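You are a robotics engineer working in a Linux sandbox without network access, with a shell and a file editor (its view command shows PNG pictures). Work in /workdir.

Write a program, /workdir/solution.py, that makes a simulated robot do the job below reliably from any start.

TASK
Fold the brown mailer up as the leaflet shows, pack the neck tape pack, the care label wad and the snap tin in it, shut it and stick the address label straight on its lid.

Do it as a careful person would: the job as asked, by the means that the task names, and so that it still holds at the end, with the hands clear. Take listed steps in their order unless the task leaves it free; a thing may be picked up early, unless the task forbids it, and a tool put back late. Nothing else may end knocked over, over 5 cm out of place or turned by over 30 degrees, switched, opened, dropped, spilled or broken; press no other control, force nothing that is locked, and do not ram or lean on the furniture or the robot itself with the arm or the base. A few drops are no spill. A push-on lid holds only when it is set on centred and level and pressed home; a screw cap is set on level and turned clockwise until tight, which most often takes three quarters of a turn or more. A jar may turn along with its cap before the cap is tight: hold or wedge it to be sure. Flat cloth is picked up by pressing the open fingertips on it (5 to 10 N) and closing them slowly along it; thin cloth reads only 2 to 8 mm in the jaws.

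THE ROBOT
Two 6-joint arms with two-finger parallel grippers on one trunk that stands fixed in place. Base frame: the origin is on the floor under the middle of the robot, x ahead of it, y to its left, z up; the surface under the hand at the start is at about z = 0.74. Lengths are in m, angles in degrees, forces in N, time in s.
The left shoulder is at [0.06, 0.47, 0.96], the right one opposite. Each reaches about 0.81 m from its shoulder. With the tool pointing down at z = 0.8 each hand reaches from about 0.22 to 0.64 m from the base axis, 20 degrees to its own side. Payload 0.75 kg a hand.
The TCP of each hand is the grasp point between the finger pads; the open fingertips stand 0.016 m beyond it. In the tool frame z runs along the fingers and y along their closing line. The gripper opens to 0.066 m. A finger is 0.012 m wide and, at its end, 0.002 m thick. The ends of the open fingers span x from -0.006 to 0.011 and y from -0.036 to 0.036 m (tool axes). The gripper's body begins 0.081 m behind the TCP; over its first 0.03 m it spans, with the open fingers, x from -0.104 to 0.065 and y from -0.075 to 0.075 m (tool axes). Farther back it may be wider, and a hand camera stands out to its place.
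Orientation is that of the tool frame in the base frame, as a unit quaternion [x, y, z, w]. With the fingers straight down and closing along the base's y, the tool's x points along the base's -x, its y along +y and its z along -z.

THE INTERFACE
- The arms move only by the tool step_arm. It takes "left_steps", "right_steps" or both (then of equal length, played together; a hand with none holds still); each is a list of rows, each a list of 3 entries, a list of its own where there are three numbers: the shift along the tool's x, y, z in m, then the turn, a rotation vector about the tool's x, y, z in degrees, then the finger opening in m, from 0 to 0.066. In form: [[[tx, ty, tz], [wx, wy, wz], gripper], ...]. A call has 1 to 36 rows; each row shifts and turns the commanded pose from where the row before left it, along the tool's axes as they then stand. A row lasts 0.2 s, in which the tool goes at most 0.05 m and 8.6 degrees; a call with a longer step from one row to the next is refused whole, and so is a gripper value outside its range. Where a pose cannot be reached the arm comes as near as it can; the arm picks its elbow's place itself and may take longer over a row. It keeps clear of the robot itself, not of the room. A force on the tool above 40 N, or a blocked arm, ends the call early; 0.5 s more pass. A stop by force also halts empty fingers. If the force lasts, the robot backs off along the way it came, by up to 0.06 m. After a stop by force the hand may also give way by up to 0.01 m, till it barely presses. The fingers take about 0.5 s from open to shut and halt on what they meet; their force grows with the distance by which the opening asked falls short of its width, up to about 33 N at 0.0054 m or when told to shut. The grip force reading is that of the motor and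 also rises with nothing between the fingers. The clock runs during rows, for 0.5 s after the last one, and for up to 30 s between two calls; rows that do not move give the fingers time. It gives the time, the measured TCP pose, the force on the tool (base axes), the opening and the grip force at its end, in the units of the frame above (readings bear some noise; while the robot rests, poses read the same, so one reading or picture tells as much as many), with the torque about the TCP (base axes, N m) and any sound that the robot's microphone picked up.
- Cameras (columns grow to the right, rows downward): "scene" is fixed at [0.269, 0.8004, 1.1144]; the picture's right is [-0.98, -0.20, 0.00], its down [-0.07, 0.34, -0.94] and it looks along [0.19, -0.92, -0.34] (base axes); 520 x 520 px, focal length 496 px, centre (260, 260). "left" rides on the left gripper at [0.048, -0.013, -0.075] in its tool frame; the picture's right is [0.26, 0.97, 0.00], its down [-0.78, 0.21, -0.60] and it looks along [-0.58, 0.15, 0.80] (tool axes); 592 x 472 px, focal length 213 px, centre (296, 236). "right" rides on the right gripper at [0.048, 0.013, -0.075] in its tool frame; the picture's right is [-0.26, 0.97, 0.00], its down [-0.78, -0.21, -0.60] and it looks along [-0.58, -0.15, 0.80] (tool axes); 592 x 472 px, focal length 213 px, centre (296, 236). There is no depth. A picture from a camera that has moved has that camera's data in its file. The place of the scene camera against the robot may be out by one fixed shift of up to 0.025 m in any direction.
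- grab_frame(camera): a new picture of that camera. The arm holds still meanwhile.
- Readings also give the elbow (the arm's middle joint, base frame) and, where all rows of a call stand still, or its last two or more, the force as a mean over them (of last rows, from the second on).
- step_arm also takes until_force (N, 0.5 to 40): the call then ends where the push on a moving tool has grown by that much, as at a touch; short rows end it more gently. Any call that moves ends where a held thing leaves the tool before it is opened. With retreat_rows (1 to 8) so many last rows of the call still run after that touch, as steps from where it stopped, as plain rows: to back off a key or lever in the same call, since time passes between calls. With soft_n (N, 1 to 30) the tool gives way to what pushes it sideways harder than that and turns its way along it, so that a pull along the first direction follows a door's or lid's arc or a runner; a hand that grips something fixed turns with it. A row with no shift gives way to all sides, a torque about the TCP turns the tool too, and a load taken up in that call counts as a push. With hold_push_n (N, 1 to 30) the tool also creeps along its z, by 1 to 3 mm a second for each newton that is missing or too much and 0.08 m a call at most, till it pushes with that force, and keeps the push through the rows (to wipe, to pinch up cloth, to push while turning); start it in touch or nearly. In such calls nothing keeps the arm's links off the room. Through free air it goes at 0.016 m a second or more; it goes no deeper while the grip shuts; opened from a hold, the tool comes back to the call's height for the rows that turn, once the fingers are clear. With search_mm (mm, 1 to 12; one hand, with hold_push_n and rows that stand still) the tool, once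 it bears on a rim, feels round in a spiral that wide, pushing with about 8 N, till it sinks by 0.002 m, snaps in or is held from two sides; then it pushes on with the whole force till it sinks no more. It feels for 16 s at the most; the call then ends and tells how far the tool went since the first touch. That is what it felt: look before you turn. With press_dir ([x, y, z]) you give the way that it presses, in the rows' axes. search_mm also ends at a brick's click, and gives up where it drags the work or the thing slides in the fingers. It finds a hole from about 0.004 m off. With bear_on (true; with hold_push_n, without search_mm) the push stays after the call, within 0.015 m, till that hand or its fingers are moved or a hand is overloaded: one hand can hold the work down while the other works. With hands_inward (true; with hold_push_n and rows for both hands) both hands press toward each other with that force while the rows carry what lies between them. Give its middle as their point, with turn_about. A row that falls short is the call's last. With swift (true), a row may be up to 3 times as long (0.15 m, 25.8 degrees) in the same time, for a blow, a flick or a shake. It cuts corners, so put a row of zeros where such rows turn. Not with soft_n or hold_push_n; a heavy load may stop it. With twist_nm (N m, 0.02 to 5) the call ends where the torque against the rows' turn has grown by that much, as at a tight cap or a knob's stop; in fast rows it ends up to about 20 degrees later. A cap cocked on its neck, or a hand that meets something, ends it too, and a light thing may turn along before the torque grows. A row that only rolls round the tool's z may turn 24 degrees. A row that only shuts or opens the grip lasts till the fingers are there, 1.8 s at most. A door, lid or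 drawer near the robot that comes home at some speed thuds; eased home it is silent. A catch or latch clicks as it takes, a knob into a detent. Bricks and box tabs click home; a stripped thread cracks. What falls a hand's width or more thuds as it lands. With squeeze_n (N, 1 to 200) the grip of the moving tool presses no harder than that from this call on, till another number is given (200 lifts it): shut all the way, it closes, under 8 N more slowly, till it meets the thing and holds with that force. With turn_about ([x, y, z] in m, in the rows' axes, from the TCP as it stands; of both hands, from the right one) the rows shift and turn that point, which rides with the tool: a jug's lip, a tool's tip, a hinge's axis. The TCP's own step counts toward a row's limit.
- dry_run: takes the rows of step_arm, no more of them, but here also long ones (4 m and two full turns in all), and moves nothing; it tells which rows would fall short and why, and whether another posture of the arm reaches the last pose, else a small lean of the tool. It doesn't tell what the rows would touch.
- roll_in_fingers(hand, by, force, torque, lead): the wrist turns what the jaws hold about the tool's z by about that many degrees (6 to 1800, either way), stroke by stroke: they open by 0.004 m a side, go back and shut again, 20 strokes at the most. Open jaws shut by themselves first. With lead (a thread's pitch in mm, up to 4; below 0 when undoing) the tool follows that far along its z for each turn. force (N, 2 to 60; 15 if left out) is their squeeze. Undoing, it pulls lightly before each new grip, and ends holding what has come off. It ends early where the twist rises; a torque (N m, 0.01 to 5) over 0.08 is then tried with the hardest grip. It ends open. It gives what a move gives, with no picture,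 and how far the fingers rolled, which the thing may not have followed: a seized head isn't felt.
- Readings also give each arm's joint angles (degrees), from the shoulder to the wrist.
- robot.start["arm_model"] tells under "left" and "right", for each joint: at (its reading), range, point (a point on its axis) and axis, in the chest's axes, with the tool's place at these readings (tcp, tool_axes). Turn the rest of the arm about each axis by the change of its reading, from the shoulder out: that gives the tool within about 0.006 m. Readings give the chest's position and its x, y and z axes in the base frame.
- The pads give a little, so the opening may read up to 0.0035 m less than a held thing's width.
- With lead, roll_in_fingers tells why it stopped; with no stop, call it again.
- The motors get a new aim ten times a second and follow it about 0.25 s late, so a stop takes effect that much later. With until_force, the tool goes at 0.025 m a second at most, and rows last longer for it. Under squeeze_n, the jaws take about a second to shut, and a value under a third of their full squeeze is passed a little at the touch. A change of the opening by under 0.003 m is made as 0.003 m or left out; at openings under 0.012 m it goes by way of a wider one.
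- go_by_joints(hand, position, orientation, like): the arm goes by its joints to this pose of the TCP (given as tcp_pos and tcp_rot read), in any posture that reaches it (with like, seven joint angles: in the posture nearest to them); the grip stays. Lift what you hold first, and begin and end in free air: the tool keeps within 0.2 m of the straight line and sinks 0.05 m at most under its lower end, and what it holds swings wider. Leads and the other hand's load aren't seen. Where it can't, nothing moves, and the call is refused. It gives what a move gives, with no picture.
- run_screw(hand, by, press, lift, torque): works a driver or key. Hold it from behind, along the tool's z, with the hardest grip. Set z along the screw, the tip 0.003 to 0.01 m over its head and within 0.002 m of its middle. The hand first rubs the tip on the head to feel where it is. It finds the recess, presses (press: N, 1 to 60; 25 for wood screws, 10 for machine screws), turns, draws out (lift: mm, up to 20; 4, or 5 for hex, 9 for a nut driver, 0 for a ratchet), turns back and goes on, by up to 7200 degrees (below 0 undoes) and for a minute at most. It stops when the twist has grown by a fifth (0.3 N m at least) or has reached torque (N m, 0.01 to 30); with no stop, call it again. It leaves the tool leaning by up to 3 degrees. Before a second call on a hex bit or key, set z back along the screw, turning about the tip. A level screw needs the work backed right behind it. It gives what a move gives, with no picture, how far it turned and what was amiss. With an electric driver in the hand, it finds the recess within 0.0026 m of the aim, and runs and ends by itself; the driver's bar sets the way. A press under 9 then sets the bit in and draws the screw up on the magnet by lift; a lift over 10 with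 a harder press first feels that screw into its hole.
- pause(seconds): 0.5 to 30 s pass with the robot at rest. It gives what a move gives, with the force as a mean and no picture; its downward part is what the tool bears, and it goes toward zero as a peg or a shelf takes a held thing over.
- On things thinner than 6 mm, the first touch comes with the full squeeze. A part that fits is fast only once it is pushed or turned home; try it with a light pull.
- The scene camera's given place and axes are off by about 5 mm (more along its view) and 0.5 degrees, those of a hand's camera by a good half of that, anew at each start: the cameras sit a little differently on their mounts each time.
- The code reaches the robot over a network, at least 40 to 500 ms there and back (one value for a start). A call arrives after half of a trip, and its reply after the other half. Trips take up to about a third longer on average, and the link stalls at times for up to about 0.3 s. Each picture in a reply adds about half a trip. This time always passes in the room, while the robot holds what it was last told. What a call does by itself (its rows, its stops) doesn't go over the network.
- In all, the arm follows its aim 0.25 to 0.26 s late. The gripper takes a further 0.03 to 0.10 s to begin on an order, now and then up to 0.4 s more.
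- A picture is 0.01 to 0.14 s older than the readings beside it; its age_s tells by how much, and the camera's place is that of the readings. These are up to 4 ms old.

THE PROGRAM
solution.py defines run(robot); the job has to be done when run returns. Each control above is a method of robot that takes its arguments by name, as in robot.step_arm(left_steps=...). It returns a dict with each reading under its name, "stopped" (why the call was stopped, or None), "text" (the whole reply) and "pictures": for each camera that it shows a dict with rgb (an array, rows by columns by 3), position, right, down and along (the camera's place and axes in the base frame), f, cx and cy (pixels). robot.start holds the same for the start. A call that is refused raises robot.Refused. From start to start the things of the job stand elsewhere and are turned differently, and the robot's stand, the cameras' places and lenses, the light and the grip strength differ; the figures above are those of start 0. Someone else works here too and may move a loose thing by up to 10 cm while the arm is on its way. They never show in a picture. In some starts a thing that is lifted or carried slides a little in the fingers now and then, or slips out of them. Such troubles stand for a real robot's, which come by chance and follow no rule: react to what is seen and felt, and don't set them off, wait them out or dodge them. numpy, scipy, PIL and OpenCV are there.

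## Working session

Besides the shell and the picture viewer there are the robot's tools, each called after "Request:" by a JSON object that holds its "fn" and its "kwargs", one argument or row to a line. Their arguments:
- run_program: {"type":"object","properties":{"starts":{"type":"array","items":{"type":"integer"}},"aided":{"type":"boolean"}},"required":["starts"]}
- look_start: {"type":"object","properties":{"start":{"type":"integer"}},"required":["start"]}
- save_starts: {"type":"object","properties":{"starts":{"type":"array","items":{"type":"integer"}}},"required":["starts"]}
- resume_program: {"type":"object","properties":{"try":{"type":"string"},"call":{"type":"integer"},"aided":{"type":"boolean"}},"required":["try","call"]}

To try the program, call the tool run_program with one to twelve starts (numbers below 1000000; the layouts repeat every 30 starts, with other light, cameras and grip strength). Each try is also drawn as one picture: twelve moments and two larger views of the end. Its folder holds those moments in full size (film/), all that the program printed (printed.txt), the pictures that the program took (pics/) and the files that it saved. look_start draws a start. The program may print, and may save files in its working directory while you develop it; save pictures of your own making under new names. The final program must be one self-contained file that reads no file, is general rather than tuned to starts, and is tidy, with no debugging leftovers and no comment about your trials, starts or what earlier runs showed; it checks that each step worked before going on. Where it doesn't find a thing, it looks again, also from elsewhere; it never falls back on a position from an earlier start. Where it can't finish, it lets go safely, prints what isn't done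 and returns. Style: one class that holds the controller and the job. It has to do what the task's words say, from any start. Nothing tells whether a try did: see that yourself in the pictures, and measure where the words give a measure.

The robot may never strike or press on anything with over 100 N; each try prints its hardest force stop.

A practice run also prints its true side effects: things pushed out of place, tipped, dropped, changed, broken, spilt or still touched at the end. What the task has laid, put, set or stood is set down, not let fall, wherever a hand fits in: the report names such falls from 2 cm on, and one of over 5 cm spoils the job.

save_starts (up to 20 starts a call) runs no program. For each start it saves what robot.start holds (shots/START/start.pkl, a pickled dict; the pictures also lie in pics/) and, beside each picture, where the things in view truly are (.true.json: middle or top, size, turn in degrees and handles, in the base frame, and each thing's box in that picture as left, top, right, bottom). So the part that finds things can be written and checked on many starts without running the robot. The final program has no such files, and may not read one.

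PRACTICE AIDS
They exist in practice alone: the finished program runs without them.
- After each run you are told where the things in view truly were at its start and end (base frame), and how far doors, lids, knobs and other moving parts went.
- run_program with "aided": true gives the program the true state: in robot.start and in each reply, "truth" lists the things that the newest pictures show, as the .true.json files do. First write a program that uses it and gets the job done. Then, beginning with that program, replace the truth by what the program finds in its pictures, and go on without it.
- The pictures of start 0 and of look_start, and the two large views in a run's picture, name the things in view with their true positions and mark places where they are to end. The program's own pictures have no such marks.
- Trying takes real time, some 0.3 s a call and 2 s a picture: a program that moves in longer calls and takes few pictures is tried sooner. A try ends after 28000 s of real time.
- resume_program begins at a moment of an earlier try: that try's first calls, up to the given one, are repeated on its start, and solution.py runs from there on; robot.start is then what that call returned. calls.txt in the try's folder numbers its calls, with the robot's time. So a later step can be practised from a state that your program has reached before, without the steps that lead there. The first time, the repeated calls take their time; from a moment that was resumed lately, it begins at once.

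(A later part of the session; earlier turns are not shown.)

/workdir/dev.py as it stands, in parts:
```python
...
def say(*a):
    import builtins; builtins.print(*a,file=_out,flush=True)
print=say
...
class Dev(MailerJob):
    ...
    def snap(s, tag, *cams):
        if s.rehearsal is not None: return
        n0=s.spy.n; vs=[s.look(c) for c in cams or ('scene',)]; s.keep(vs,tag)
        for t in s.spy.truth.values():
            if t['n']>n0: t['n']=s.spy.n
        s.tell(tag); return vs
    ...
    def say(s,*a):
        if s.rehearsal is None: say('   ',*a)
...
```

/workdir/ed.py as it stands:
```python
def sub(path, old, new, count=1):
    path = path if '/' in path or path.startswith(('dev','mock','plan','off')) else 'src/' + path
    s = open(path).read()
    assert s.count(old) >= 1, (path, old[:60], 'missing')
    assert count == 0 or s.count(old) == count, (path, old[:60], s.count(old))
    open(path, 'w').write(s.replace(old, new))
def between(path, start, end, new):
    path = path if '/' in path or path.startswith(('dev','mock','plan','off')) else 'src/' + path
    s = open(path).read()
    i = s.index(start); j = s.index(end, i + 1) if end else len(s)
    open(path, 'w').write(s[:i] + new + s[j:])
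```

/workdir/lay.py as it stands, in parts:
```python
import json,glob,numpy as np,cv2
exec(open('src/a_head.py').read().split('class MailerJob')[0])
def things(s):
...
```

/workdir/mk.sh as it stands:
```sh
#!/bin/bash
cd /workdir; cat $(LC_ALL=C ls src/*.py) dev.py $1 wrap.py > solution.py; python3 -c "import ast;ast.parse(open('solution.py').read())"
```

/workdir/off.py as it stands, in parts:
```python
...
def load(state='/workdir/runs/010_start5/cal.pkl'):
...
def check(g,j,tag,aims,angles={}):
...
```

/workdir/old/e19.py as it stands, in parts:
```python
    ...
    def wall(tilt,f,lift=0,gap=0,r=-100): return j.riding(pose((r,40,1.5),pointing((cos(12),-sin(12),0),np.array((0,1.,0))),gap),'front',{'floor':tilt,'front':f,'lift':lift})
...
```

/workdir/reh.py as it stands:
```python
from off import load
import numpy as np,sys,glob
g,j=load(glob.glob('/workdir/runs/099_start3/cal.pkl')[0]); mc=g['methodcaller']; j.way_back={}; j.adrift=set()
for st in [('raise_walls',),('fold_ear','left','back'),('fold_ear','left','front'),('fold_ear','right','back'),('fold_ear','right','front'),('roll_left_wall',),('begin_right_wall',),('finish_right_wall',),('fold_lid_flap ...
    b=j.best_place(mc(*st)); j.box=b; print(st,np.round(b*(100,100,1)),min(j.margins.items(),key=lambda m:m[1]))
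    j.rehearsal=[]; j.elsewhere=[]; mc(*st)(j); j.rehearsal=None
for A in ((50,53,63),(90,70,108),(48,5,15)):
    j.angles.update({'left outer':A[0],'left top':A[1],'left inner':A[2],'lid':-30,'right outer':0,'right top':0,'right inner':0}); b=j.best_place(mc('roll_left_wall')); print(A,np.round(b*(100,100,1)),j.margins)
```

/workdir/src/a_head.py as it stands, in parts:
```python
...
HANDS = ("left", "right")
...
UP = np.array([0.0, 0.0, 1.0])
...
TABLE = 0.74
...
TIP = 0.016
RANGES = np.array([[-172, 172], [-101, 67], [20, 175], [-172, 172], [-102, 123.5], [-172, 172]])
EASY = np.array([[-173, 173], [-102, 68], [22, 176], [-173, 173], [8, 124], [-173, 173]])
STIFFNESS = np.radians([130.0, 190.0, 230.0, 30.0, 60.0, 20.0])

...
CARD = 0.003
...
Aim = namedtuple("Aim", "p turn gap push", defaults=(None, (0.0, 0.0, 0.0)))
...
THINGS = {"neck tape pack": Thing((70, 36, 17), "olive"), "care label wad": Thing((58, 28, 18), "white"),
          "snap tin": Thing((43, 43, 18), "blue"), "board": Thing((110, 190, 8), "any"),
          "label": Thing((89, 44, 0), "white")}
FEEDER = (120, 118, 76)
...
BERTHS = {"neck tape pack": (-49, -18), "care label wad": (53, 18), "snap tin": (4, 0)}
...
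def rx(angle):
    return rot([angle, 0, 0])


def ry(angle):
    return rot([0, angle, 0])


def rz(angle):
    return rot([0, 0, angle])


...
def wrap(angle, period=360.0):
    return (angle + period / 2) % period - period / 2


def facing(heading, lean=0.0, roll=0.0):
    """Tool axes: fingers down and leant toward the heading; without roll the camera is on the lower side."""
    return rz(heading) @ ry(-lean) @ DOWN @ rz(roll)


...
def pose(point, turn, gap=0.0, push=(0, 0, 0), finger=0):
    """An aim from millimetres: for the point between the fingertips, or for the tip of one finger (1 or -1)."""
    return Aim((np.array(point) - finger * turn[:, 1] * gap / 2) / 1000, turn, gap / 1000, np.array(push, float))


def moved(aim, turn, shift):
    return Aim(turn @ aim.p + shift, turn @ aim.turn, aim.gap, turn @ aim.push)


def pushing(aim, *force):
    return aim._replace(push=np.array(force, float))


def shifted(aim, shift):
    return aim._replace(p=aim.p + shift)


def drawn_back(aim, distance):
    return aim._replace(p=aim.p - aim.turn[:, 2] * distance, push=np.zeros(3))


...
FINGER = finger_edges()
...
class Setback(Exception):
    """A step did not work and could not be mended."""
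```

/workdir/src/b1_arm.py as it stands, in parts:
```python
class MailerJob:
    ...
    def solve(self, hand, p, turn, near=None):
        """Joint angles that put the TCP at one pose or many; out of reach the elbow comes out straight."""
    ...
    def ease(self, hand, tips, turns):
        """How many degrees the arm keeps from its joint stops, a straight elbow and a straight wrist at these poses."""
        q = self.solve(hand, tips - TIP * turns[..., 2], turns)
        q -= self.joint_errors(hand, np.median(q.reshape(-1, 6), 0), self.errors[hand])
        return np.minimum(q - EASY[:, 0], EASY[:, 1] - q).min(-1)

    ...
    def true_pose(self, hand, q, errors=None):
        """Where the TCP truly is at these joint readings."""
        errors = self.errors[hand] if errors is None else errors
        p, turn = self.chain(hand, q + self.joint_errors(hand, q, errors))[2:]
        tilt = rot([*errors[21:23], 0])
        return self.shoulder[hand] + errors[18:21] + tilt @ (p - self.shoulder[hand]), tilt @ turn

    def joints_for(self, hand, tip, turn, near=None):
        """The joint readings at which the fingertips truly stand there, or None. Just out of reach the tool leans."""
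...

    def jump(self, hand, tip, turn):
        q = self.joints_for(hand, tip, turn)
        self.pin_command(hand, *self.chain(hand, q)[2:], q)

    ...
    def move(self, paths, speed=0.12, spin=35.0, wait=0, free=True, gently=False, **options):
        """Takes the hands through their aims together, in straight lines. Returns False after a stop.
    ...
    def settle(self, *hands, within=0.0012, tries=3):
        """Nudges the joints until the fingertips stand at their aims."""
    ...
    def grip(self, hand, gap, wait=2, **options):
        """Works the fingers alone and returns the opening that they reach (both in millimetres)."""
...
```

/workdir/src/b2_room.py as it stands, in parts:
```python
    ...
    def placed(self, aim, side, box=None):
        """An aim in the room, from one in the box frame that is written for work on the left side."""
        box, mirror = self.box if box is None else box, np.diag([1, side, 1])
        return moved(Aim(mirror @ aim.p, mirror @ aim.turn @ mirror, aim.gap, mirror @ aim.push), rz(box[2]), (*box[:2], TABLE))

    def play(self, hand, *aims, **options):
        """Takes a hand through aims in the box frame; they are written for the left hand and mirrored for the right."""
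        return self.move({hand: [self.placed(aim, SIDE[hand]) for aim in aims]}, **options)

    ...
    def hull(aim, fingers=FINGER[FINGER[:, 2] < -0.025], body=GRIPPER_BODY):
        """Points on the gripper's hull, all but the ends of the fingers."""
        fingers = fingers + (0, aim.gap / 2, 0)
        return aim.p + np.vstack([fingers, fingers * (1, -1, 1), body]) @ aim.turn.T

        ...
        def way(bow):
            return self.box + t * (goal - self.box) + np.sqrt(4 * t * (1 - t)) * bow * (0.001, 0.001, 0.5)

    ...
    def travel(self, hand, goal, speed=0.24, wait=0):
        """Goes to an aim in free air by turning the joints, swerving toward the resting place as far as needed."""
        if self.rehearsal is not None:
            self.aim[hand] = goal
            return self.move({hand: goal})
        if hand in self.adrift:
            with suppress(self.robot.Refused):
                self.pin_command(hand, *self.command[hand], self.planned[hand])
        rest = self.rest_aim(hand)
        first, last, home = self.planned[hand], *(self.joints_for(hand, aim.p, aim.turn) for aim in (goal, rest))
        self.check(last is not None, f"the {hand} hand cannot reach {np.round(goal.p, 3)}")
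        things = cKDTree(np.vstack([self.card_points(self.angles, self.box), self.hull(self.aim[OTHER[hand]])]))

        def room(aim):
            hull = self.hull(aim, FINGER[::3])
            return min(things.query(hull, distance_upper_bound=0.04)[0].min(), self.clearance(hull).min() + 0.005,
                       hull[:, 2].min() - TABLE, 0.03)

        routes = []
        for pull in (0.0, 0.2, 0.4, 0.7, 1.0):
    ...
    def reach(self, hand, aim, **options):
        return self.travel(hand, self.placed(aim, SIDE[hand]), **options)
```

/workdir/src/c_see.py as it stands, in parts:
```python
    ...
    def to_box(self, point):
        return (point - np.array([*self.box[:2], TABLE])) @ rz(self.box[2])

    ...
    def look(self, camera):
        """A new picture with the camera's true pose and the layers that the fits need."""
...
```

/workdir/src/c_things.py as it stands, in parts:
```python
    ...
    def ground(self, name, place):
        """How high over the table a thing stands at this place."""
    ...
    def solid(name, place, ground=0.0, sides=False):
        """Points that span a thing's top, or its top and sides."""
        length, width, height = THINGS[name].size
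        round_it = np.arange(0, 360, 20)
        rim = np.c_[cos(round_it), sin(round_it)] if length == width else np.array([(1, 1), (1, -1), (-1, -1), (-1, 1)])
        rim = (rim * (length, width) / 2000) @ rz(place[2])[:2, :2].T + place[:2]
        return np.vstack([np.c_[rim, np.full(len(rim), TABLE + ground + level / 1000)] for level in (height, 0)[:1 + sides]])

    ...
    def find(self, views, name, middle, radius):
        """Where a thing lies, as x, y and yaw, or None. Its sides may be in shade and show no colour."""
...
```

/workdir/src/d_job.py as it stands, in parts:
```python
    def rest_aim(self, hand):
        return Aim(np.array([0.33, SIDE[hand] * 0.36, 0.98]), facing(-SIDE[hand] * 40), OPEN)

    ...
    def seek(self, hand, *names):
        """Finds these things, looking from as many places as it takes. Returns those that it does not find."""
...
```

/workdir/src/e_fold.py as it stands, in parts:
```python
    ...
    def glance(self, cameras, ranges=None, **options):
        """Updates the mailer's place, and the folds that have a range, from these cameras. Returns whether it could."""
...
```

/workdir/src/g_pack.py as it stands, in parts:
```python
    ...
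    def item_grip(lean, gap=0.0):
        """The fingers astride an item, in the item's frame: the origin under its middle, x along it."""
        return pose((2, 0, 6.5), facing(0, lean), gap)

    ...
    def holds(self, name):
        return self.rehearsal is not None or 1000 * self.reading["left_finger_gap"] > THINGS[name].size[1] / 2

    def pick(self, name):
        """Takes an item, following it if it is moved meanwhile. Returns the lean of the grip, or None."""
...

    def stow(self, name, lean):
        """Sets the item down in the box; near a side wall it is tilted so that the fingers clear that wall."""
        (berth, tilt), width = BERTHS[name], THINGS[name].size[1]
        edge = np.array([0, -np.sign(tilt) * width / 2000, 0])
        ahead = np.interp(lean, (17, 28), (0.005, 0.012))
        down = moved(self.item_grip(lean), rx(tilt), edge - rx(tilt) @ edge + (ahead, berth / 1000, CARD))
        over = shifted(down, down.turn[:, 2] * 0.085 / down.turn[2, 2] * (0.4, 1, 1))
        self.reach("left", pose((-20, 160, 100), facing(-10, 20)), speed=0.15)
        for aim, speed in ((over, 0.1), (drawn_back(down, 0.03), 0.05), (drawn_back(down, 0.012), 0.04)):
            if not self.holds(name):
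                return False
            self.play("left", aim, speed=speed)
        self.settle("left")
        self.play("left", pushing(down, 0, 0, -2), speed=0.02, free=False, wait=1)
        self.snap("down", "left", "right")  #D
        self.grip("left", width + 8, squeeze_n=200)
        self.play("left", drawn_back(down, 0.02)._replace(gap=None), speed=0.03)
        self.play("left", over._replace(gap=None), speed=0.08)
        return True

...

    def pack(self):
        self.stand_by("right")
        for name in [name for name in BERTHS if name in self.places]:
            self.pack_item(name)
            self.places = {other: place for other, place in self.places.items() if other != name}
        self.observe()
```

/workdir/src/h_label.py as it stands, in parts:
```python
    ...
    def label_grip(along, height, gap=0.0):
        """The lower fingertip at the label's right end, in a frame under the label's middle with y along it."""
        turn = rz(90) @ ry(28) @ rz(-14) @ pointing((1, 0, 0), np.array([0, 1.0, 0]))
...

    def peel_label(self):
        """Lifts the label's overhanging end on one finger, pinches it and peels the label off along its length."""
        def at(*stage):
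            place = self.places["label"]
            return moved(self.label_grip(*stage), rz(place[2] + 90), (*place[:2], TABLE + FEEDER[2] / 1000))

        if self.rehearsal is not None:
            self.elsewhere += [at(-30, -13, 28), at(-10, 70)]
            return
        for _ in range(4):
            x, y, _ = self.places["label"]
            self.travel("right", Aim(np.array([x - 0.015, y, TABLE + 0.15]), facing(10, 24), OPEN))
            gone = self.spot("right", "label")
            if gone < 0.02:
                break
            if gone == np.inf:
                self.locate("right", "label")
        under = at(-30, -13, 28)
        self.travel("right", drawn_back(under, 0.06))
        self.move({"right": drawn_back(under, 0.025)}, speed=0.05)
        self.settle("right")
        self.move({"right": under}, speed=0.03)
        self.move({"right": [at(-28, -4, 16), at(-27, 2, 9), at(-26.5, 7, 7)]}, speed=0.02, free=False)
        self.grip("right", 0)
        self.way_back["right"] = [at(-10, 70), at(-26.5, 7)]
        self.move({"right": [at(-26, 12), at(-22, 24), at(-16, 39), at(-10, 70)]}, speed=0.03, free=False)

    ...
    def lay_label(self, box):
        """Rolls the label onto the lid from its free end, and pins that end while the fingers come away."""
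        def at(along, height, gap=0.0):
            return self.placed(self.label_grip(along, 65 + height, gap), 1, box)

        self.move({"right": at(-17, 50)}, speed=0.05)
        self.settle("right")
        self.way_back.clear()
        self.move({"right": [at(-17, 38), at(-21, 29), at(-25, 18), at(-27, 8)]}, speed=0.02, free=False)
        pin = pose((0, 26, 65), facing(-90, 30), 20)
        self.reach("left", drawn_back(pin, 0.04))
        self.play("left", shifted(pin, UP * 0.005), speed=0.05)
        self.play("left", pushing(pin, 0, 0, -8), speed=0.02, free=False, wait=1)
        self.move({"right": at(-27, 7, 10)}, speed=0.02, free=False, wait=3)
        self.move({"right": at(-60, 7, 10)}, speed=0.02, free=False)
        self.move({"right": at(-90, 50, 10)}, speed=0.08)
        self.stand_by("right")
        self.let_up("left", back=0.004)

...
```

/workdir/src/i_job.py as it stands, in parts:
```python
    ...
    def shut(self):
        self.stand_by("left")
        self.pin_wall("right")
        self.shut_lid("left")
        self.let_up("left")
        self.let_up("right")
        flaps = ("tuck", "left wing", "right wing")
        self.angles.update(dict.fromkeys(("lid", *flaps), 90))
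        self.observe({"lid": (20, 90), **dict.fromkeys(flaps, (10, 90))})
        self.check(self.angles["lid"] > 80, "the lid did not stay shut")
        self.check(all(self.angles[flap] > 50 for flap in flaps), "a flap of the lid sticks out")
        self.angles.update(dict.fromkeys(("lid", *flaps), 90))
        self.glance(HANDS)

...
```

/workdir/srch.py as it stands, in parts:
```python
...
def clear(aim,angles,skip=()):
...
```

```bash
cd /workdir && cat > lab_reach2.py <<'P'
from off import *
import numpy as np
g,j=load('runs/108_start40/shut.pkl')
globals().update({k:v for k,v in g.items() if not k.startswith('__')})
np.set_printoptions(precision=0,suppress=True,linewidth=200)
def at(place,*stage): return moved(j.label_grip(*stage), rz(place[2]+90), (*place[:2], TABLE+FEEDER[2]/1000))
def flip(q): return wrap(q*(1,1,1,1,-1,1)+(0,0,0,180,0,180))
def marg(Q):
    m=np.minimum(Q-RANGES[:,0],RANGES[:,1]-Q); m[:,4]=np.minimum(m[:,4],abs(Q[:,4])); i=np.unravel_index(m.argmin(),m.shape); return f'{m.min():4.0f}(q{i[1]+1})'
for x in (0.345,0.415):
  for y in (-0.19,-0.27,-0.36):
    o=f'{x} {y}: '
    for yaw in (-125,-110,-90,-70,-55):
        pl=np.array([x,y,yaw]); under=at(pl,-30,-13,28)
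        A=[drawn_back(under,0.06),under,at(pl,-26.5,7,7),at(pl,-10,70)]
        Q=np.array([j.solve('right',a.p-TIP*a.turn[:,2],a.turn) for a in A])
        o+=f' | {yaw} q4={Q[1,3]:4.0f} N{marg(Q)} F{marg(flip(Q))}'
    print(o)
import glob,pickle
for f in sorted(glob.glob('runs/10[68]_*/shut.pkl')):
    _,k=load(f)
    A=[k.placed(k.label_grip(-17,135),1),k.placed(k.label_grip(-27,73),1),k.placed(k.label_grip(-90,115),1)]
    Q=np.array([k.solve('right',a.p-TIP*a.turn[:,2],a.turn) for a in A]); print(f,k.box*(1000,1000,1),Q[0],marg(Q),marg(flip(Q)))
P
python3 lab_reach2.py
```

```text
0.345 -0.19:  | -125 q4=-167 N   5(q4) F   9(q3) | -110 q4= 160 N  10(q3) F  10(q3) | -90 q4= 119 N  24(q3) F  24(q3) | -70 q4=  87 N  38(q2) F  35(q5) | -55 q4=  70 N  33(q2) F  26(q5)
0.345 -0.27:  | -125 q4= 171 N  -1(q3) F  -1(q3) | -110 q4= 136 N   8(q3) F   8(q3) | -90 q4=  99 N  26(q3) F  26(q3) | -70 q4=  73 N  39(q2) F  29(q5) | -55 q4=  60 N  34(q2) F  20(q5)
0.345 -0.36:  | -125 q4= 133 N   2(q3) F   2(q3) | -110 q4= 104 N  15(q3) F  15(q3) | -90 q4=  76 N  30(q3) F  30(q3) | -70 q4=  58 N  37(q2) F  21(q5) | -55 q4=  48 N  33(q2) F  12(q5)
0.415 -0.19:  | -125 q4= 179 N  -8(q4) F  19(q3) | -110 q4= 147 N  23(q3) F  23(q3) | -90 q4= 108 N  38(q2) F  38(q2) | -70 q4=  80 N  32(q2) F  32(q2) | -55 q4=  66 N  26(q2) F  21(q5)
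0.415 -0.27:  | -125 q4= 160 N  12(q3) F  12(q3) | -110 q4= 128 N  21(q3) F  21(q3) | -90 q4=  94 N  39(q2) F  38(q5) | -70 q4=  70 N  33(q2) F  26(q5) | -55 q4=  58 N  27(q2) F  15(q5)
0.415 -0.36:  | -125 q4= 132 N  13(q3) F  13(q3) | -110 q4= 104 N  27(q3) F  27(q3) | -90 q4=  77 N  38(q2) F  31(q5) | -70 q4=  59 N  31(q2) F  18(q5) | -55 q4=  49 N  25(q2) F   7(q5)
runs/106_start0/shut.pkl [346.9  37.1   9.7] [ 49.   28.  110.1 115.1  34.3 -54.6]   30(q2)   30(q2)
runs/106_start1/shut.pkl [354.5  76.    6.2] [ 53.2  31.7 102.8 119.5  27.9 -53.1]   27(q2)   27(q2)
runs/106_start12/shut.pkl [345.5  80.1  -1. ] [ 57.9  30.4 105.5 141.8  22.3 -68.4]   21(q4)   22(q5)
runs/106_start13/shut.pkl [348.9  63.3   3.9] [ 53.8  29.5 107.1 127.2  27.3 -59.5]   27(q5)   27(q5)
runs/106_start14/shut.pkl [347.9  54.8   4.7] [ 52.8  28.7 108.7 125.5  28.8 -59.1]   29(q5)   29(q5)
runs/106_start17/shut.pkl [394.  105.2   9.4] [ 50.2  39.3  87.7  99.7  29.9 -35.2]   21(q2)   21(q2)
runs/106_start5/shut.pkl [348.4  59.5   5.1] [ 53.   29.3 107.5 124.5  28.6 -58.1]   29(q5)   29(q5)
runs/106_start6/shut.pkl [322.5  33.7   4.4] [ 54.2  24.7 116.7 133.3  30.5 -66.6]   30(q4)   30(q5)
runs/106_start7/shut.pkl [339.9  38.9   4.6] [ 52.4  26.5 113.1 128.2  30.3 -62.5]   30(q5)   30(q5)
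runs/106_start8/shut.pkl [312.9  26.4   1.5] [ 56.4  22.8 120.2 143.3  29.7 -73.6]   21(q4)   30(q5)
runs/108_start32/shut.pkl [347.2  59.1   4.7] [ 53.3  29.1 107.9 125.7  28.3 -58.9]   28(q5)   28(q5)
runs/108_start33/shut.pkl [359.5  80.9   5.5] [ 53.3  32.6 101.2 119.3  27.  -52.3]   27(q2)   27(q2)
runs/108_start34/shut.pkl [348.3  58.1   4.1] [ 53.4  29.  108.2 126.9  28.1 -59.7]   28(q5)   28(q5)
runs/108_start36/shut.pkl [319.3  37.2   5.5] [ 54.3  25.  116.1 131.7  30.7 -65.5]   31(q5)   31(q5)
runs/108_start39/shut.pkl [310.   98.1   4.6] [ 60.7  30.7 104.8 135.7  23.4 -64. ]   23(q5)   23(q5)
runs/108_start40/shut.pkl [357.4  61.    8.3] [ 50.7  30.9 104.3 114.7  31.2 -51.4]   28(q2)   28(q2)
runs/108_start41/shut.pkl [380.4  76.9   9.9] [ 49.   35.   96.3 105.1  32.1 -42.8]   24(q2)   24(q2)
runs/108_start45/shut.pkl [318.9  38.8   4.8] [ 54.8  25.  116.  133.4  30.1 -66.4]   30(q4)   30(q5)
runs/108_start46/shut.pkl [367.8  60.1   8.2] [ 49.6  31.7 103.  112.6  31.5 -49.8]   27(q2)   27(q2)
runs/108_start48/shut.pkl [351.   56.    4.8] [ 52.6  29.1 108.  124.6  28.8 -58.3]   29(q5)   29(q5)
runs/108_start49/shut.pkl [368.5  60.7  10.4] [ 48.6  32.4 101.5 108.1  33.4 -47. ]   27(q2)   27(q2)
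```

```bash
cd /workdir && rm -rf src_bak_108 && cp -r src src_bak_108 && python3 - <<'P'
from ed import *
sub('src/b1_arm.py','''    def jump(self, hand, tip, turn):
        q = self.joints_for(hand, tip, turn)
''','''    def jump(self, hand, tip, turn, near=None):
        q = self.joints_for(hand, tip, turn, near)
        self.check(q is not None, f"the {hand} hand cannot reach {np.round(tip, 3)}")
''')
sub('src/b2_room.py','''        rest = self.rest_aim(hand)
        first,''','''        rest = self.rest_aim(hand)
        if self.planned[hand][4] < 0:
            self.jump(hand, rest.p, rest.turn)
        first,''')
sub('src/h_label.py','''        under = at(-30, -13, 28)
        self.travel("right", drawn_back(under, 0.06))
        self.move({"right": drawn_back(under, 0.025)}, speed=0.05)
''','''        under = at(-30, -13, 28)
        above = shifted(drawn_back(under, 0.04), UP * 0.04)
        if self.ease("right", under.p, under.turn) > 12:
            self.travel("right", above)
        else:
            self.jump("right", above.p + UP * 0.03, above.turn, WRIST_BENT_BACK)
        self.move({"right": [above, drawn_back(under, 0.025)]}, speed=0.05)
''')
sub('src/h_label.py','''self.move({"right": at(-90, 50, 10)}, speed=0.08)''','''self.move({"right": [at(-90, 50, 10), at(-100, 90, 10)]}, speed=0.08)''')
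sub('src/a_head.py','''STIFFNESS =''','''WRIST_BENT_BACK = np.array([30, 20, 150, 0, -50, 90])  # about the arm's other posture for a shallow tool
STIFFNESS =''')
between('src/g_pack.py','    def stow(self, name, lean):','    def pack(self):','''    def stowing_grip(self, name, lean, u, v):
        """The grip on an item that stands at this spot in the box (mm), tilted so that the hand clears lid and side wall."""
        (length, width, _), tilt = THINGS[name].size, BERTHS[name][1]
        turn, corner = rx(tilt) @ ry(min(0, lean - 17)), np.array([-length, -np.sign(tilt) * width, 0]) / 2000
        return moved(self.item_grip(lean), turn, corner - turn @ corner + (u / 1000, v / 1000, CARD))

    @staticmethod
    def over_box(aim):
        return shifted(aim, aim.turn[:, 2] * 0.085 / aim.turn[2, 2] * (0.4, 1, 1))

    def set_down(self, name, down):
        self.settle("left")
        self.play("left", pushing(down, 0, 0, -2), speed=0.02, free=False, wait=1)
        self.snap("down", "left", "right")  #D
        self.grip("left", THINGS[name].size[1] + 8, squeeze_n=200)
        self.play("left", drawn_back(down, 0.02)._replace(gap=None), speed=0.03)
        self.play("left", self.over_box(down)._replace(gap=None), speed=0.08)

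    def stow(self, name, lean):
        """Carries the item to its place in the box. Returns False if it slips out on the way."""
        down = self.stowing_grip(name, lean, np.interp(lean, (17, 28), (5, 12)), BERTHS[name][0])
        self.reach("left", pose((-20, 160, 100), facing(-10, 20)), speed=0.15)
        for aim, speed in ((self.over_box(down), 0.1), (drawn_back(down, 0.03), 0.05), (drawn_back(down, 0.012), 0.04)):
            if not self.holds(name):
                return False
            self.play("left", aim, speed=speed)
        self.set_down(name, down)
        return True

    def restow(self, name, place):
        """Takes hold of an item where it lies in the box and moves it to its place."""
        u, v = np.clip(1000 * self.to_box(np.r_[place[:2], 0])[:2], (-12, -66), (20, 66))
        take = self.stowing_grip(name, 17, u, v)._replace(gap=THINGS[name].size[1] / 1000 + 0.012)
        down = self.stowing_grip(name, 17, 5, BERTHS[name][0])
        self.play("left", self.over_box(take), drawn_back(take, 0.03), speed=0.08)
        self.settle("left")
        self.play("left", take, speed=0.03, free=False)
        self.say("restow", name, self.grip("left", 0, wait=6, squeeze_n=14))  #D
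        self.grip("left", 0, wait=6, squeeze_n=14)
        self.play("left", drawn_back(take, 0.008)._replace(gap=0.0), drawn_back(down, 0.008), speed=0.03)
        self.set_down(name, down)

    def in_box(self, name):
        """Looks into the box. Returns where the item lies there, or None."""
        self.reach("left", pose((-25, 25, 130), facing(0, 22), 66))
        self.glance(HANDS, {"lid": (-40, -20)})
        place = self.find([self.look("left")], name, self.box, 0.09)
        if place is not None and self.ground(name, place) == CARD:
            self.say("in box", name, 1000 * self.to_box(np.r_[place[:2], 0])[:2], round(wrap(place[2] - self.box[2], 180)))  #D
            return place
        return None

    def under_flap(self, name, place):
        """Whether an item lies where a flap of the lid comes down."""
        rim = 1000 * self.to_box(self.solid(name, place))
        return rim[:, 0].min() < -46 or abs(rim[:, 1]).max() > 72

    def pack_item(self, name):
        for _ in range(7):
            lean = self.pick(name)
            stowed = lean is not None and self.stow(name, lean)
            self.way_back.clear()
            if self.rehearsal is not None:
                return
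            if lean is None:
                continue
            place = self.in_box(name)
            for _ in range(2):
                if place is not None and self.under_flap(name, place):
                    self.restow(name, place)
                    place = self.in_box(name)
            if place is not None:
                return
            if self.seek("left", name):
                return self.check(stowed, f"the {name} was dropped and not found again")
        raise Setback(f"the {name} could not be put in the box")

''')
P
cat seq.py go.sh; cat e70.py; cat > flip_sim.py <<'P'
from off import *
import numpy as np
g,j=load('runs/108_start40/shut.pkl')
globals().update({k:v for k,v in g.items() if not k.startswith('__')})
np.set_printoptions(precision=0,suppress=True,linewidth=200)
def at(place,*stage): return moved(j.label_grip(*stage), rz(place[2]+90), (*place[:2], TABLE+FEEDER[2]/1000))
def path(a,b,gap):
    lo=[]
    for q in np.linspace(a,b,21):
        p,t=j.true_pose('right',q); h=j.hull(Aim(p+TIP*t[:,2],t,gap),FINGER[::3]); lo.append(1000*(h[:,2].min()-TABLE))
    return np.array(lo)
for pl in ([0.386,-0.215,-121],[0.355,-0.14,-125],[0.355,-0.3,-125],[0.42,-0.14,-125],[0.36,-0.25,-115]):
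    pl=np.array(pl); under=at(pl,-30,-13,28); above=shifted(drawn_back(under,0.04),UP*0.04)
    q0=j.joints_for('right',np.array([pl[0]-0.015,pl[1],TABLE+0.15]),facing(10,24))
    q1=j.joints_for('right',above.p+UP*0.03,above.turn,WRIST_BENT_BACK)
    print(pl*(1000,1000,1),'ease',j.ease('right',under.p,under.turn),q0,q1,path(q0,q1,0.066))
    print('     ',j.joints_for('right',above.p,above.turn,q1),j.joints_for('right',drawn_back(under,.025).p,above.turn,q1))
a=j.placed(j.label_grip(-100,155,10),1); q0=j.joints_for('right',a.p,a.turn,WRIST_BENT_BACK); r=j.rest_aim('right'); q1=j.joints_for('right',r.p,r.turn)
print(q0,q1,path(q0,q1,0.01))
P
python3 flip_sim.py
```

```text
NAMES=['cal','walls','lbe','lears','rbe','ears','left','right','lwing','wings','packed','shut','done']
def go(robot,state=None,last=None):
    j=Dev(robot,state); j.way_back=dict(j.way_back)
    at=NAMES.index(_os.path.basename(state)[:-4])+1 if state else 0
    for n,(_,f) in list(zip(NAMES,j.steps()))[at:]:
        f()
        if n=='done': j.snap('end','scene','left','right')
        j.mark(n)
        if n==last: break
    return j
def which(robot):
    import glob
    t=robot.start['time_s']
    if t==0: return None
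    for f in sorted(glob.glob('/workdir/runs/*/out.txt'))[::-1]:
        for m in re.finditer(r'MARK (\w+) call \d+ t ([\d.]+)',open(f).read()):
            if -0.1<t-float(m[2])<3:
                p=_os.path.dirname(f)+f'/{m[1]}.pkl'
                if np.allclose(_pk.load(open(p,'rb'))['d']['reading']['left_tcp_pos'],robot.start['left_tcp_pos'],atol=0.002): return p
    raise RuntimeError('no mark')
def nextstep(robot,n=99):
    p=which(robot)
    return go(robot,p,NAMES[min(len(NAMES)-1,(NAMES.index(_os.path.basename(p)[:-4]) if p else -1)+n)])
#!/bin/bash
# go.sh [n [extra.py]] : builds solution.py that goes on for n steps from wherever it is resumed
cd /workdir; (cat seq.py $2; echo "def run(robot): nextstep(robot,${1:-99})") > e_go.py; ./mk.sh e_go.py
def cold(robot,state,box,angles,ranges,first,last):
    j=Dev(robot,state); j.reading=robot.start; j.way_back={}
    for h in HANDS: j.take_over(h,robot.start[f'{h}_finger_gap'])
    j.adrift=set(HANDS); j.box=np.array(box,float); j.angles.update(angles); j.observe(ranges)
    for n,(_,f) in list(zip(NAMES,j.steps()))[NAMES.index(first):NAMES.index(last)+1]:
        f(); j.mark(n)
def nextstep(robot,n):
    cold(robot,'/workdir/runs/106_start9/cal.pkl',(0.3217,0.0705,1.4),{'back':61,'front':49,'left wing':16},{"back": (0, 110), "lid": (-60, 10), "front": (0, 110), "left wing": (0, 45)},'walls','lbe')
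[ 386. -215. -121.] ease 2.0734684000646553 [ 47.   4. 120. -22.  39.  56.] [ 32.  -8. 159. -17. -35.  95.] [146. 141. 136. 132. 128. 124. 121. 119. 117. 115. 114. 114. 114. 114. 115. 117. 119. 121. 124. 127. 131.]
      [ 32.   2. 160. -14. -45.  91.] [ 33.  19. 157. -10. -59.  86.]
[ 355. -140. -125.] ease 14.689837313113344 [ 59.  11. 111. -25.  45.  68.] [ 61.  -2. 152.  35. -36.  67.] [146. 138. 131. 125. 120. 116. 113. 112. 111. 110. 111. 112. 113. 115. 116. 119. 121. 123. 126. 128. 131.]
      [ 61.   6. 153.  30. -44.  75.] [ 60.  20. 150.  24. -54.  81.]
[ 355. -300. -125.] ease 10.72817348054042 [ 39. -10. 137. -20.  34.  47.] [  8. -21. 171. -46. -39. 110.] [146. 143. 140. 138. 135. 133. 131. 129. 127. 126. 125. 124. 123. 123. 123. 123. 124. 125. 127. 129. 131.]
      [  8.  -6. 173. -35. -52.  94.] [ 12.  20. 170. -25. -71.  81.]
[ 420. -140. -125.] ease 2.408219407925742 [ 51.  17. 102. -21.  45.  57.] [ 47.   3. 145.  15. -31.  77.] [146. 140. 134. 128. 124. 120. 117. 115. 113. 112. 112. 112. 112. 113. 115. 117. 119. 122. 125. 128. 131.]
      [ 47.  10. 145.  12. -38.  80.] [ 47.  23. 142.  10. -47.  83.]
[ 360. -250. -115.] ease 17.51353043736944 [ 46.  -3. 129. -23.  37.  56.] [ 14. -13. 164. -50. -42. 110.] [146. 143. 139. 136. 133. 131. 128. 126. 124. 123. 121. 121. 120. 120. 120. 121. 122. 123. 125. 128. 131.]
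      [ 14.  -1. 166. -41. -51.  97.] [ 17.  19. 163. -31. -64.  85.]
[ 42.  21. 116. -72. -38. 132.] [ 23. -11. 115.   1.  77. -15.] [134. 141. 151. 161. 172. 183. 188. 192. 196. 199. 202. 204. 206. 207. 208. 211. 214. 218. 224. 231. 240.]
```

```bash
cd /workdir && python3 - <<'P'
from ed import *
sub('src/h_label.py','''        if self.ease("right", under.p, under.turn) > 12:
''','''        if self.solve("right", under.p - TIP * under.turn[:, 2], under.turn)[3] % 360 < 155:
''')
sub('src/g_pack.py','''        self.say("restow", name, self.grip("left", 0, wait=6, squeeze_n=14))  #D
        self.grip("left", 0, wait=6, squeeze_n=14)
''','''        self.grip("left", 0, wait=6, squeeze_n=14)
        self.say("restow", name, u, v, self.reading["left_finger_gap"])  #D
''')
sub('src/g_pack.py','''self.glance(HANDS, {"lid": (-40, -20)})''','''self.glance(HANDS)''')
P
./go.sh && python3 reh.py 2>&1 | tail -15
```

```text
('raise_walls',) [31.  8.  0.] ('right room', 9)
('fold_ear', 'left', 'back') [38. 12.  0.] ('left ease', 5)
('fold_ear', 'left', 'front') [38. 12.  0.] ('card', 16)
('fold_ear', 'right', 'back') [29.  8.  0.] ('right room', 7)
('fold_ear', 'right', 'front') [32. 10.  5.] ('left ease', 10)
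('roll_left_wall',) [32. 10.  5.] ('left ease', 3)
('begin_right_wall',) [28.  8.  0.] ('right ease', 9)
('finish_right_wall',) [36.  4.  0.] ('right ease', 21)
('fold_lid_flaps', 'left') [36.  4.  0.] ('right ease', 21)
('fold_lid_flaps', 'right') [36.  4.  0.] ('right room', 9)
('pack',) [36.  4.  0.] ('left ease', 18)
('shut_and_label',) [36.  8.  5.] ('right ease', 18)
(50, 53, 63) [ 36.   6. -30.] {'card': 28, 'way': 12, 'right room': 56, 'right ease': 12, 'left room': 44, 'left ease': 23}
(90, 70, 108) [ 36.   6. -30.] {'card': 28, 'way': 12, 'right room': 56, 'right ease': 12, 'left room': 100, 'left ease': 24}
(48, 5, 15) [ 36.   6. -30.] {'card': 28, 'way': 12, 'right room': 56, 'right ease': 12, 'left room': 26, 'left ease': 22}
```

Request:
{"fn": "resume_program", "kwargs": {
  "try": "108_start40",
  "call": 603,
  "aided": true
}}

```text
start 40: the program ran to its end; ended at 1261 s after 66 calls; force stops 0; side effects: none; picture: runs/109_start40/film.png
truly, at the start (base frame, m): brown mailer middle [0.319, 0.017, 0.741], turned -99.0 degrees; neck tape pack middle [0.433, 0.306, 0.756], turned 135.0 degrees; brown mailer inside top [0.323, 0.017, 0.743], turned -99.0 degrees; care label wad middle [0.525, 0.408, 0.757], turned 142.0 degrees; snap tin middle [0.477, 0.361, 0.757], turned 138.0 degrees; address label middle [0.386, -0.215, 0.816], turned -121.0 degrees; brown mailer front wall middle [0.232, 0.03, 0.741], turned to 0.0 degrees (shut 90.0, open 0.0); brown mailer right outer wall middle [0.3, -0.106, 0.741], turned to -0.0 degrees (shut 90.0, open 0.0); brown mailer right front ear middle [0.216, -0.083, 0.741], turned to -0.0 degrees (shut 90.0, open 0.0); brown mailer back wall middle [0.406, 0.004, 0.741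], turned to -0.0 degrees (shut 90.0, open 0.0); brown mailer right wall top middle [0.295, -0.141, 0.741], turned to 0.0 degrees (shut 90.0, open 0.0); brown mailer right back ear middle [0.387, -0.109, 0.741], turned to 0.0 degrees (shut 90.0, open 0.0); brown mailer left outer wall middle [0.337, 0.141, 0.741], turned to -0.0 degrees (shut 90.0, open 0.0); brown mailer left front ear middle [0.25, 0.144, 0.741], turned to -0.0 degrees (shut 90.0, open 0.0); brown mailer right inner wall middle [0.29, -0.175, 0.741], turned to 0.0 degrees (shut 90.0, open 0.0); brown mailer left inner wall middle [0.348, 0.209, 0.741], turned to 0.0 degrees (shut 90.0, open 0.0)
truly, at the end (base frame, m): brown mailer middle [0.352, 0.061, 0.741], turned -80.0 degrees; address label middle [0.352, 0.06, 0.804], turned -80.0 degrees; brown mailer right wall top middle [0.368, -0.028, 0.805], turned to 84.5 degrees (shut 90.0, open 0.0); brown mailer left wall top middle [0.337, 0.15, 0.805], turned to 88.4 degrees (shut 90.0, open 0.0); brown mailer right outer wall middle [0.368, -0.031, 0.773], turned to 89.6 degrees (shut 90.0, open 0.0); brown mailer right inner wall middle [0.367, -0.024, 0.774], turned to 94.8 degrees (shut 90.0, open 0.0); brown mailer left outer wall middle [0.337, 0.153, 0.773], turned to 89.6 degrees (shut 90.0, open 0.0); brown mailer left inner wall middle [0.338, 0.146, 0.774], turned to 91.0 degrees (shut 90.0, open 0.0); brown mailer left lid wing middle [0.34, 0.14, 0.779], turned to 94.5 degrees (shut 90.0, open 0.0); label feeder middle [0.438, -0.246, 0.777], turned -122.0 degrees; brown mailer lid middle [0.353, 0.061, 0.802], turned to 91.2 degrees (shut 90.0, open 0.0); brown mailer front wall middle [0.296, 0.052, 0.773], turned to 89.2 degrees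 (shut 90.0, open 0.0); brown mailer tuck flap middle [0.299, 0.052, 0.772], turned to 88.4 degrees (shut 90.0, open 0.0); brown mailer back wall middle [0.408, 0.07, 0.773], turned to 91.2 degrees (shut 90.0, open 0.0); trim board middle [0.477, 0.355, 0.744], turned 138.0 degrees; pressing cloth middle [0.47, -0.459, 0.762], its own corners [[0.421, -0.541, 0.75], [0.524, -0.533, 0.748], [0.528, -0.384, 0.767], [0.391, -0.395, 0.796]], 35% lying open
truly, parts that move: brown mailer front wall turns from 90 (shut) to 0 (open) degrees: 0 at the start, 0 to 159.5 on the way, 89.2 at the end; brown mailer right outer wall turns from 90 (shut) to 0 (open) degrees: -0 at the start, -2.6 to 90.4 on the way, 89.6 at the end; brown mailer right front ear turns from 90 (shut) to 0 (open) degrees: -0 at the start, -68.3 to 144.4 on the way, 89.5 at the end; brown mailer back wall turns from 90 (shut) to 0 (open) degrees: -0 at the start, -0 to 163.1 on the way, 91.2 at the end; brown mailer right wall top turns from 90 (shut) to 0 (open) degrees: 0 at the start, -1.6 to 95.7 on the way, 84.5 at the end; brown mailer right back ear turns from 90 (shut) to 0 (open) degrees: 0 at the start, -43.4 to 144.7 on the way, 89.5 at the end; brown mailer left outer wall turns from 90 (shut) to 0 (open) degrees: -0 at the start, -0.3 to 90.4 on the way, 89.6 at the end; brown mailer left front ear turns from 90 (shut) to 0 (open) degrees: -0 at the start, -34 to 143.2 on the way, 89.5 at the end
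```

Request:
{"fn": "resume_program", "kwargs": {
  "try": "108_start47",
  "call": 560,
  "aided": true
}}

```text
start 47: the program ran to its end; ended at 1696 s after 185 calls; force stops 0; side effects: none; picture: runs/110_start47/film.png
truly, at the start (base frame, m): brown mailer middle [0.351, 0.128, 0.741], turned -71.0 degrees; neck tape pack middle [0.351, 0.501, 0.756], turned 11.0 degrees; brown mailer inside top [0.355, 0.13, 0.743], turned -71.0 degrees; care label wad middle [0.383, 0.367, 0.757], turned 18.0 degrees; snap tin middle [0.371, 0.433, 0.757], turned 14.0 degrees; address label middle [0.364, -0.214, 0.816], turned -67.0 degrees; brown mailer right front ear middle [0.307, -0.009, 0.741], turned to -0.0 degrees (shut 90.0, open 0.0); brown mailer front wall middle [0.268, 0.099, 0.741], turned to 0.0 degrees (shut 90.0, open 0.0); brown mailer right outer wall middle [0.392, 0.01, 0.741], turned to -0.0 degrees (shut 90.0, open 0.0); brown mailer right wall top middle [0.404, -0.023, 0.741], turned to 0.0 degrees (shut 90.0, open 0.0); brown mailer right inner wall middle [0.415, -0.055, 0.741], turned to 0.0 degrees (shut 90.0, open 0.0); brown mailer right back ear middle [0.471, 0.048, 0.741], turned to 0.0 degrees (shut 90.0, open 0.0); brown mailer back wall middle [0.434, 0.157, 0.741], turned to -0.0 degrees (shut 90.0, open 0.0); brown mailer left front ear middle [0.231, 0.208, 0.741], turned to -0.0 degrees (shut 90.0, open 0.0); brown mailer left inner wall middle [0.287, 0.311, 0.741], turned to 0.0 degrees (shut 90.0, open 0.0); trim board middle [0.367, 0.435, 0.744], turned 14.0 degrees
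truly, at the end (base frame, m): address label middle [0.393, 0.1, 0.804], turned -80.0 degrees; brown mailer left wall top middle [0.379, 0.189, 0.805], turned to 88.9 degrees (shut 90.0, open 0.0); brown mailer right wall top middle [0.411, 0.011, 0.804], turned to 93.5 degrees (shut 90.0, open 0.0); label feeder middle [0.42, -0.191, 0.777], turned -68.0 degrees; brown mailer left outer wall middle [0.378, 0.192, 0.773], turned to 89.6 degrees (shut 90.0, open 0.0); brown mailer left inner wall middle [0.379, 0.185, 0.774], turned to 90.4 degrees (shut 90.0, open 0.0); brown mailer left lid wing middle [0.382, 0.179, 0.779], turned to 95.2 degrees (shut 90.0, open 0.0); brown mailer right outer wall middle [0.412, 0.008, 0.773], turned to 89.6 degrees (shut 90.0, open 0.0); brown mailer right lid wing middle [0.411, 0.019, 0.779], turned to 90.0 degrees (shut 90.0, open 0.0); brown mailer right inner wall middle [0.411, 0.015, 0.773], turned to 85.9 degrees (shut 90.0, open 0.0); trim board middle [0.367, 0.435, 0.744], turned 14.0 degrees; brown mailer lid middle [0.395, 0.1, 0.802], turned to 91.2 degrees (shut 90.0, open 0.0); brown mailer front wall middle [0.339, 0.09, 0.773], turned to 89.2 degrees (shut 90.0, open 0.0); brown mailer tuck flap middle [0.342, 0.09, 0.772], turned to 88.4 degrees (shut 90.0, open 0.0); brown mailer back wall middle [0.45, 0.11, 0.773], turned to 91.2 degrees (shut 90.0, open 0.0); mailer leaflet middle [0.743, -0.005, 0.873], turned -102.0 degrees
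truly, parts that move: brown mailer right front ear turns from 90 (shut) to 0 (open) degrees: -0 at the start, -59.6 to 140.4 on the way, 89.5 at the end; brown mailer front wall turns from 90 (shut) to 0 (open) degrees: 0 at the start, 0 to 157 on the way, 89.2 at the end; brown mailer right outer wall turns from 90 (shut) to 0 (open) degrees: -0 at the start, -1 to 90.4 on the way, 89.6 at the end; brown mailer right wall top turns from 90 (shut) to 0 (open) degrees: 0 at the start, -0.2 to 99.7 on the way, 93.5 at the end; brown mailer right inner wall turns from 90 (shut) to 0 (open) degrees: 0 at the start, -0.2 to 112.8 on the way, 85.9 at the end; brown mailer right back ear turns from 90 (shut) to 0 (open) degrees: 0 at the start, -45.3 to 141.7 on the way, 89.5 at the end; brown mailer back wall turns from 90 (shut) to 0 (open) degrees: -0 at the start, -0 to 163 on the way, 91.2 at the end; brown mailer left front ear turns from 90 (shut) to 0 (open) degrees: -0 at the start, -30.4 to 140.8 on the way, 89.5 at the end
```

```bash
cd /workdir && cut -c1-200 runs/109_start40/out.txt; sed -E 's/lfe=.*lw=/lw=/' runs/110_start47/out.txt | cut -c1-200 | head -40; grep -E "jump|pin_command" runs/109_start40/trace.txt
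```

```text
[605] find label [1.0, 0.66] [ 390.6 -220.3   58.1] err [ 4.6 -5.3 -0.9] (0.816, 0, 0)
    hanging 0.95 [-4.2  3.6 -0.1]
[664] see box [0.352, 0.061, 0.741] 10 t0 F=89? B=91? L=91? T=88? lfe=90 lbe=90? rfe=90 rbe=90 lo=90 lt=88 li=91 ro=90 rt=84 ri=95 lw=94 rw=95 | l[-21.3 195.6 171.3] F[ 6 -4 -2] r[ -23.2 -182.7  166.2
      fit 1.04 [359.6  54.6   8.5] {}
[666] find label [1.0, 1.0] [359.6  55.   99.1] err [ 7.6 -5.  -0.9] (0.804, 2, 0)
[669] end box [0.352, 0.061, 0.741] 10 t0 F=89 B=91 L=91 T=88 lfe=90? lbe=90? rfe=90? rbe=90? lo=90 lt=88 li=91 ro=90 rt=84 ri=95 lw=94 rw=95? | l[-21.3 195.6 171.3] F[ 6 -4 -2] r[ -23.2 -182.7  166.2
MARK done call 669 t 1259.7
    STAGE 'pack') [365.3  35.8   0.3] ('left ease', 19)
[563] find neck tape pack [1.0, 1.0] [346.  497.4  10. ] err [-5.  -3.6 -1. ] (0.756, 0, 0)
[565] find neck tape pack [1.0, 0.97] [347.8 498.   10. ] err [-3.2 -3.  -1. ] (0.756, 0, 0)
    held neck tape pack 6 34.8
[577] down box [0.372, 0.038, 0.741] 1 t0 F=90 B=90 L=-32 T=64? lw=95? rw=90 | l[  4.7 -43.5  19.3] F[-5  9  5] r[ -20.5 -191.4  173.3] F[ 1  0 -3]
[583] see box [0.373, 0.038, 0.741] 1 t0 F=90 B=90? L=-32 T=64 lw=95 rw=90 | l[-26.9  23.1 133.1] F[ 0  2 -6] r[ -21.2 -192.2  174. ] F[ 2  2 -2]
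      fit 1.12 [366.9  36.4   0.1] {}
[584] find neck tape pack [1.0, 0.97] [365.9  -7.6   2.1] err [-7.1 -1.6 -0.9] (0.751, 0, 0)
    in box neck tape pack [ -1.1 -44. ] 2
[588] find care label wad [1.0, 0.33] [378.3 363.5  16.4] err [-4.7 -3.5 -1.6] (0.757, 0, 0)
[590] find care label wad [0.86, 0.24] [378.3 363.5  16.6] err [-4.7 -3.5 -1.4] (0.757, 0, 0)
    held care label wad 17 27.3
[600] down box [0.373, 0.038, 0.741] 1 t0 F=90 B=90 L=-32 T=64? lw=95 rw=90? | l[ 4.9 50.5 11.6] F[ 0 -2  5] r[ -21.1 -192.1  176.4] F[ 1  1 -1]
[606] see box [0.373, 0.037, 0.741] 1 t0 F=90 B=90 L=-32 T=64 lw=95 rw=90? | l[-26.5  26.1 130.2] F[  5 -11  -2] r[ -21.6 -190.4  176.8] F[ 1  0 -1]
      fit 1.09 [367.2  34.7   0.2] {}
[607] find care label wad [1.0, 1.0] [368.7  87.5   0.4] err [-5.3 -2.5 -0.6] (0.752, 0, 0)
    in box care label wad [ 1.6 52.7] 0
[609] find snap tin [0.9, 0.9] [368.3 428.8 -14.6] err [ -2.7  -4.2 -28.6] (0.757, 0, 0)
[611] find snap tin [0.88, 0.81] [366.6 431.3 -11.1] err [ -4.4  -1.7 -25.1] (0.757, 0, 0)
    held snap tin 17 41.9
[621] down box [0.373, 0.037, 0.741] 1 t0 F=90 B=90 L=-32? T=64? lw=95? rw=90? | l[5.9 5.4 7.4] F[-6  9  2] r[ -21.6 -190.4  177.6] F[-1  1  0]
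[627] see box [0.373, 0.037, 0.741] 1 t0 F=90 B=90 L=-32 T=64 lw=95 rw=90? | l[-25.8  26.2 129.8] F[  4 -11  -1] r[ -22.1 -190.2  177.7] F[-1  0  0]
      fit 1.09 [367.6  34.5   0.2] {}
[628] find snap tin [1.0, 0.66] [369.3  39.9   9. ] err [ -6.7  -2.1 -65. ] (0.752, 0, 0)
    in box snap tin [1.8 5.4] 9
[632] see box [0.373, 0.037, 0.741] 1 t0 F=90? B=90? L=-32? T=64? lw=95 rw=90 | l[-18.9 191.5 168. ] F[ 7 -3 -1] r[ -20.8 -190.6  174.5] F[-5 -3  1]
      fit 1.18 [366.8  33.    0.4] {}
MARK packed call 632 t 1481.5
    shift [366.8  33.    0.4] [390. 100.  10.] bow [0. 0. 0.]
    pinch front wall 2.3
[644] see box [0.396, 0.105, 0.741] 10 t0 F=90? B=90? L=-31? T=64? lw=95 rw=90 | l[-21.1 190.7 168.8] F[ 5 -2 -2] r[ -20.9 -192.   171.6] F[-6 -5  2]
      fit 1.01 [390.  100.5   9.9] {}
    STAGE 'shut_and_label') [390.  100.5   9.9] ('left ease', 19)
[654] drawn box [0.394, 0.103, 0.742] 11 t0 F=90? B=90? L=46 T=64 lw=95 rw=90 | l[  1.3  35.6 125.9] F[ 9 -6 -1] r[ 12.2 -88.9  67.6] F[ 4  6 16]
[657] over box [0.394, 0.103, 0.742] 11 t0 F=90 B=91 L=20 T=64 lw=95 rw=90 | l[  7.3  34.2 181.7] F[-7  4  0] r[ 12.1 -89.   67.6] F[ 4  4 16]
[660] shutting box [0.394, 0.103, 0.741] 11 t0 F=90 B=91 L=40 T=88 lw=95 rw=90 | l[-19.8  34.  120.6] F[ 5 -5  4] r[ 11.9 -89.   67.9] F[ 3  5 15]
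    aim [-20.   34.  118.9] 0.06252852594498941 0.0623
[663] shutting box [0.394, 0.103, 0.741] 10 t0 F=90 B=91? L=52 T=122 lw=95 rw=90 | l[-18.   33.6 100.1] F[ 3 -7  1] r[ 12.1 -89.2  67.8] F[ 2  4 16]
    aim [-16.2  34.  101.4] 0.042897298448241805 0.0429
[666] shutting box [0.394, 0.103, 0.741] 10 t0 F=90 B=91? L=66 T=121 lw=95 rw=90 | l[-23.6  34.8  80.7] F[ 1 -1  4] r[ 12.1 -89.2  67.8] F[ 2  3 16]
606 t1177 jump>pin_command rx0 [ -61.7 -314.6  154.5] F[ 5  3 -5] g65.9 
630 t1218 jump>pin_command rx0 [ -89.6 -412.5  228.7] F[ 2  2 -4] g9.9 
```

```bash
cd /workdir && cat > e71.py <<'P'
_sg=MailerJob.stowing_grip; _st=MailerJob.stow
def bad_stow(s,name,lean):
    if s.rehearsal is None:
        du,dv={'neck tape pack':(0,-14),'care label wad':(0,14),'snap tin':(-10,0)}[name]
        s.stowing_grip=lambda n,l,u,v:_sg(s,n,l,u+du,v+dv)
    try: return _st(s,name,lean)
    finally: s.__dict__.pop('stowing_grip',None)
MailerJob.stow=bad_stow
P
./go.sh 1 e71.py
```

```text
(no output)
```

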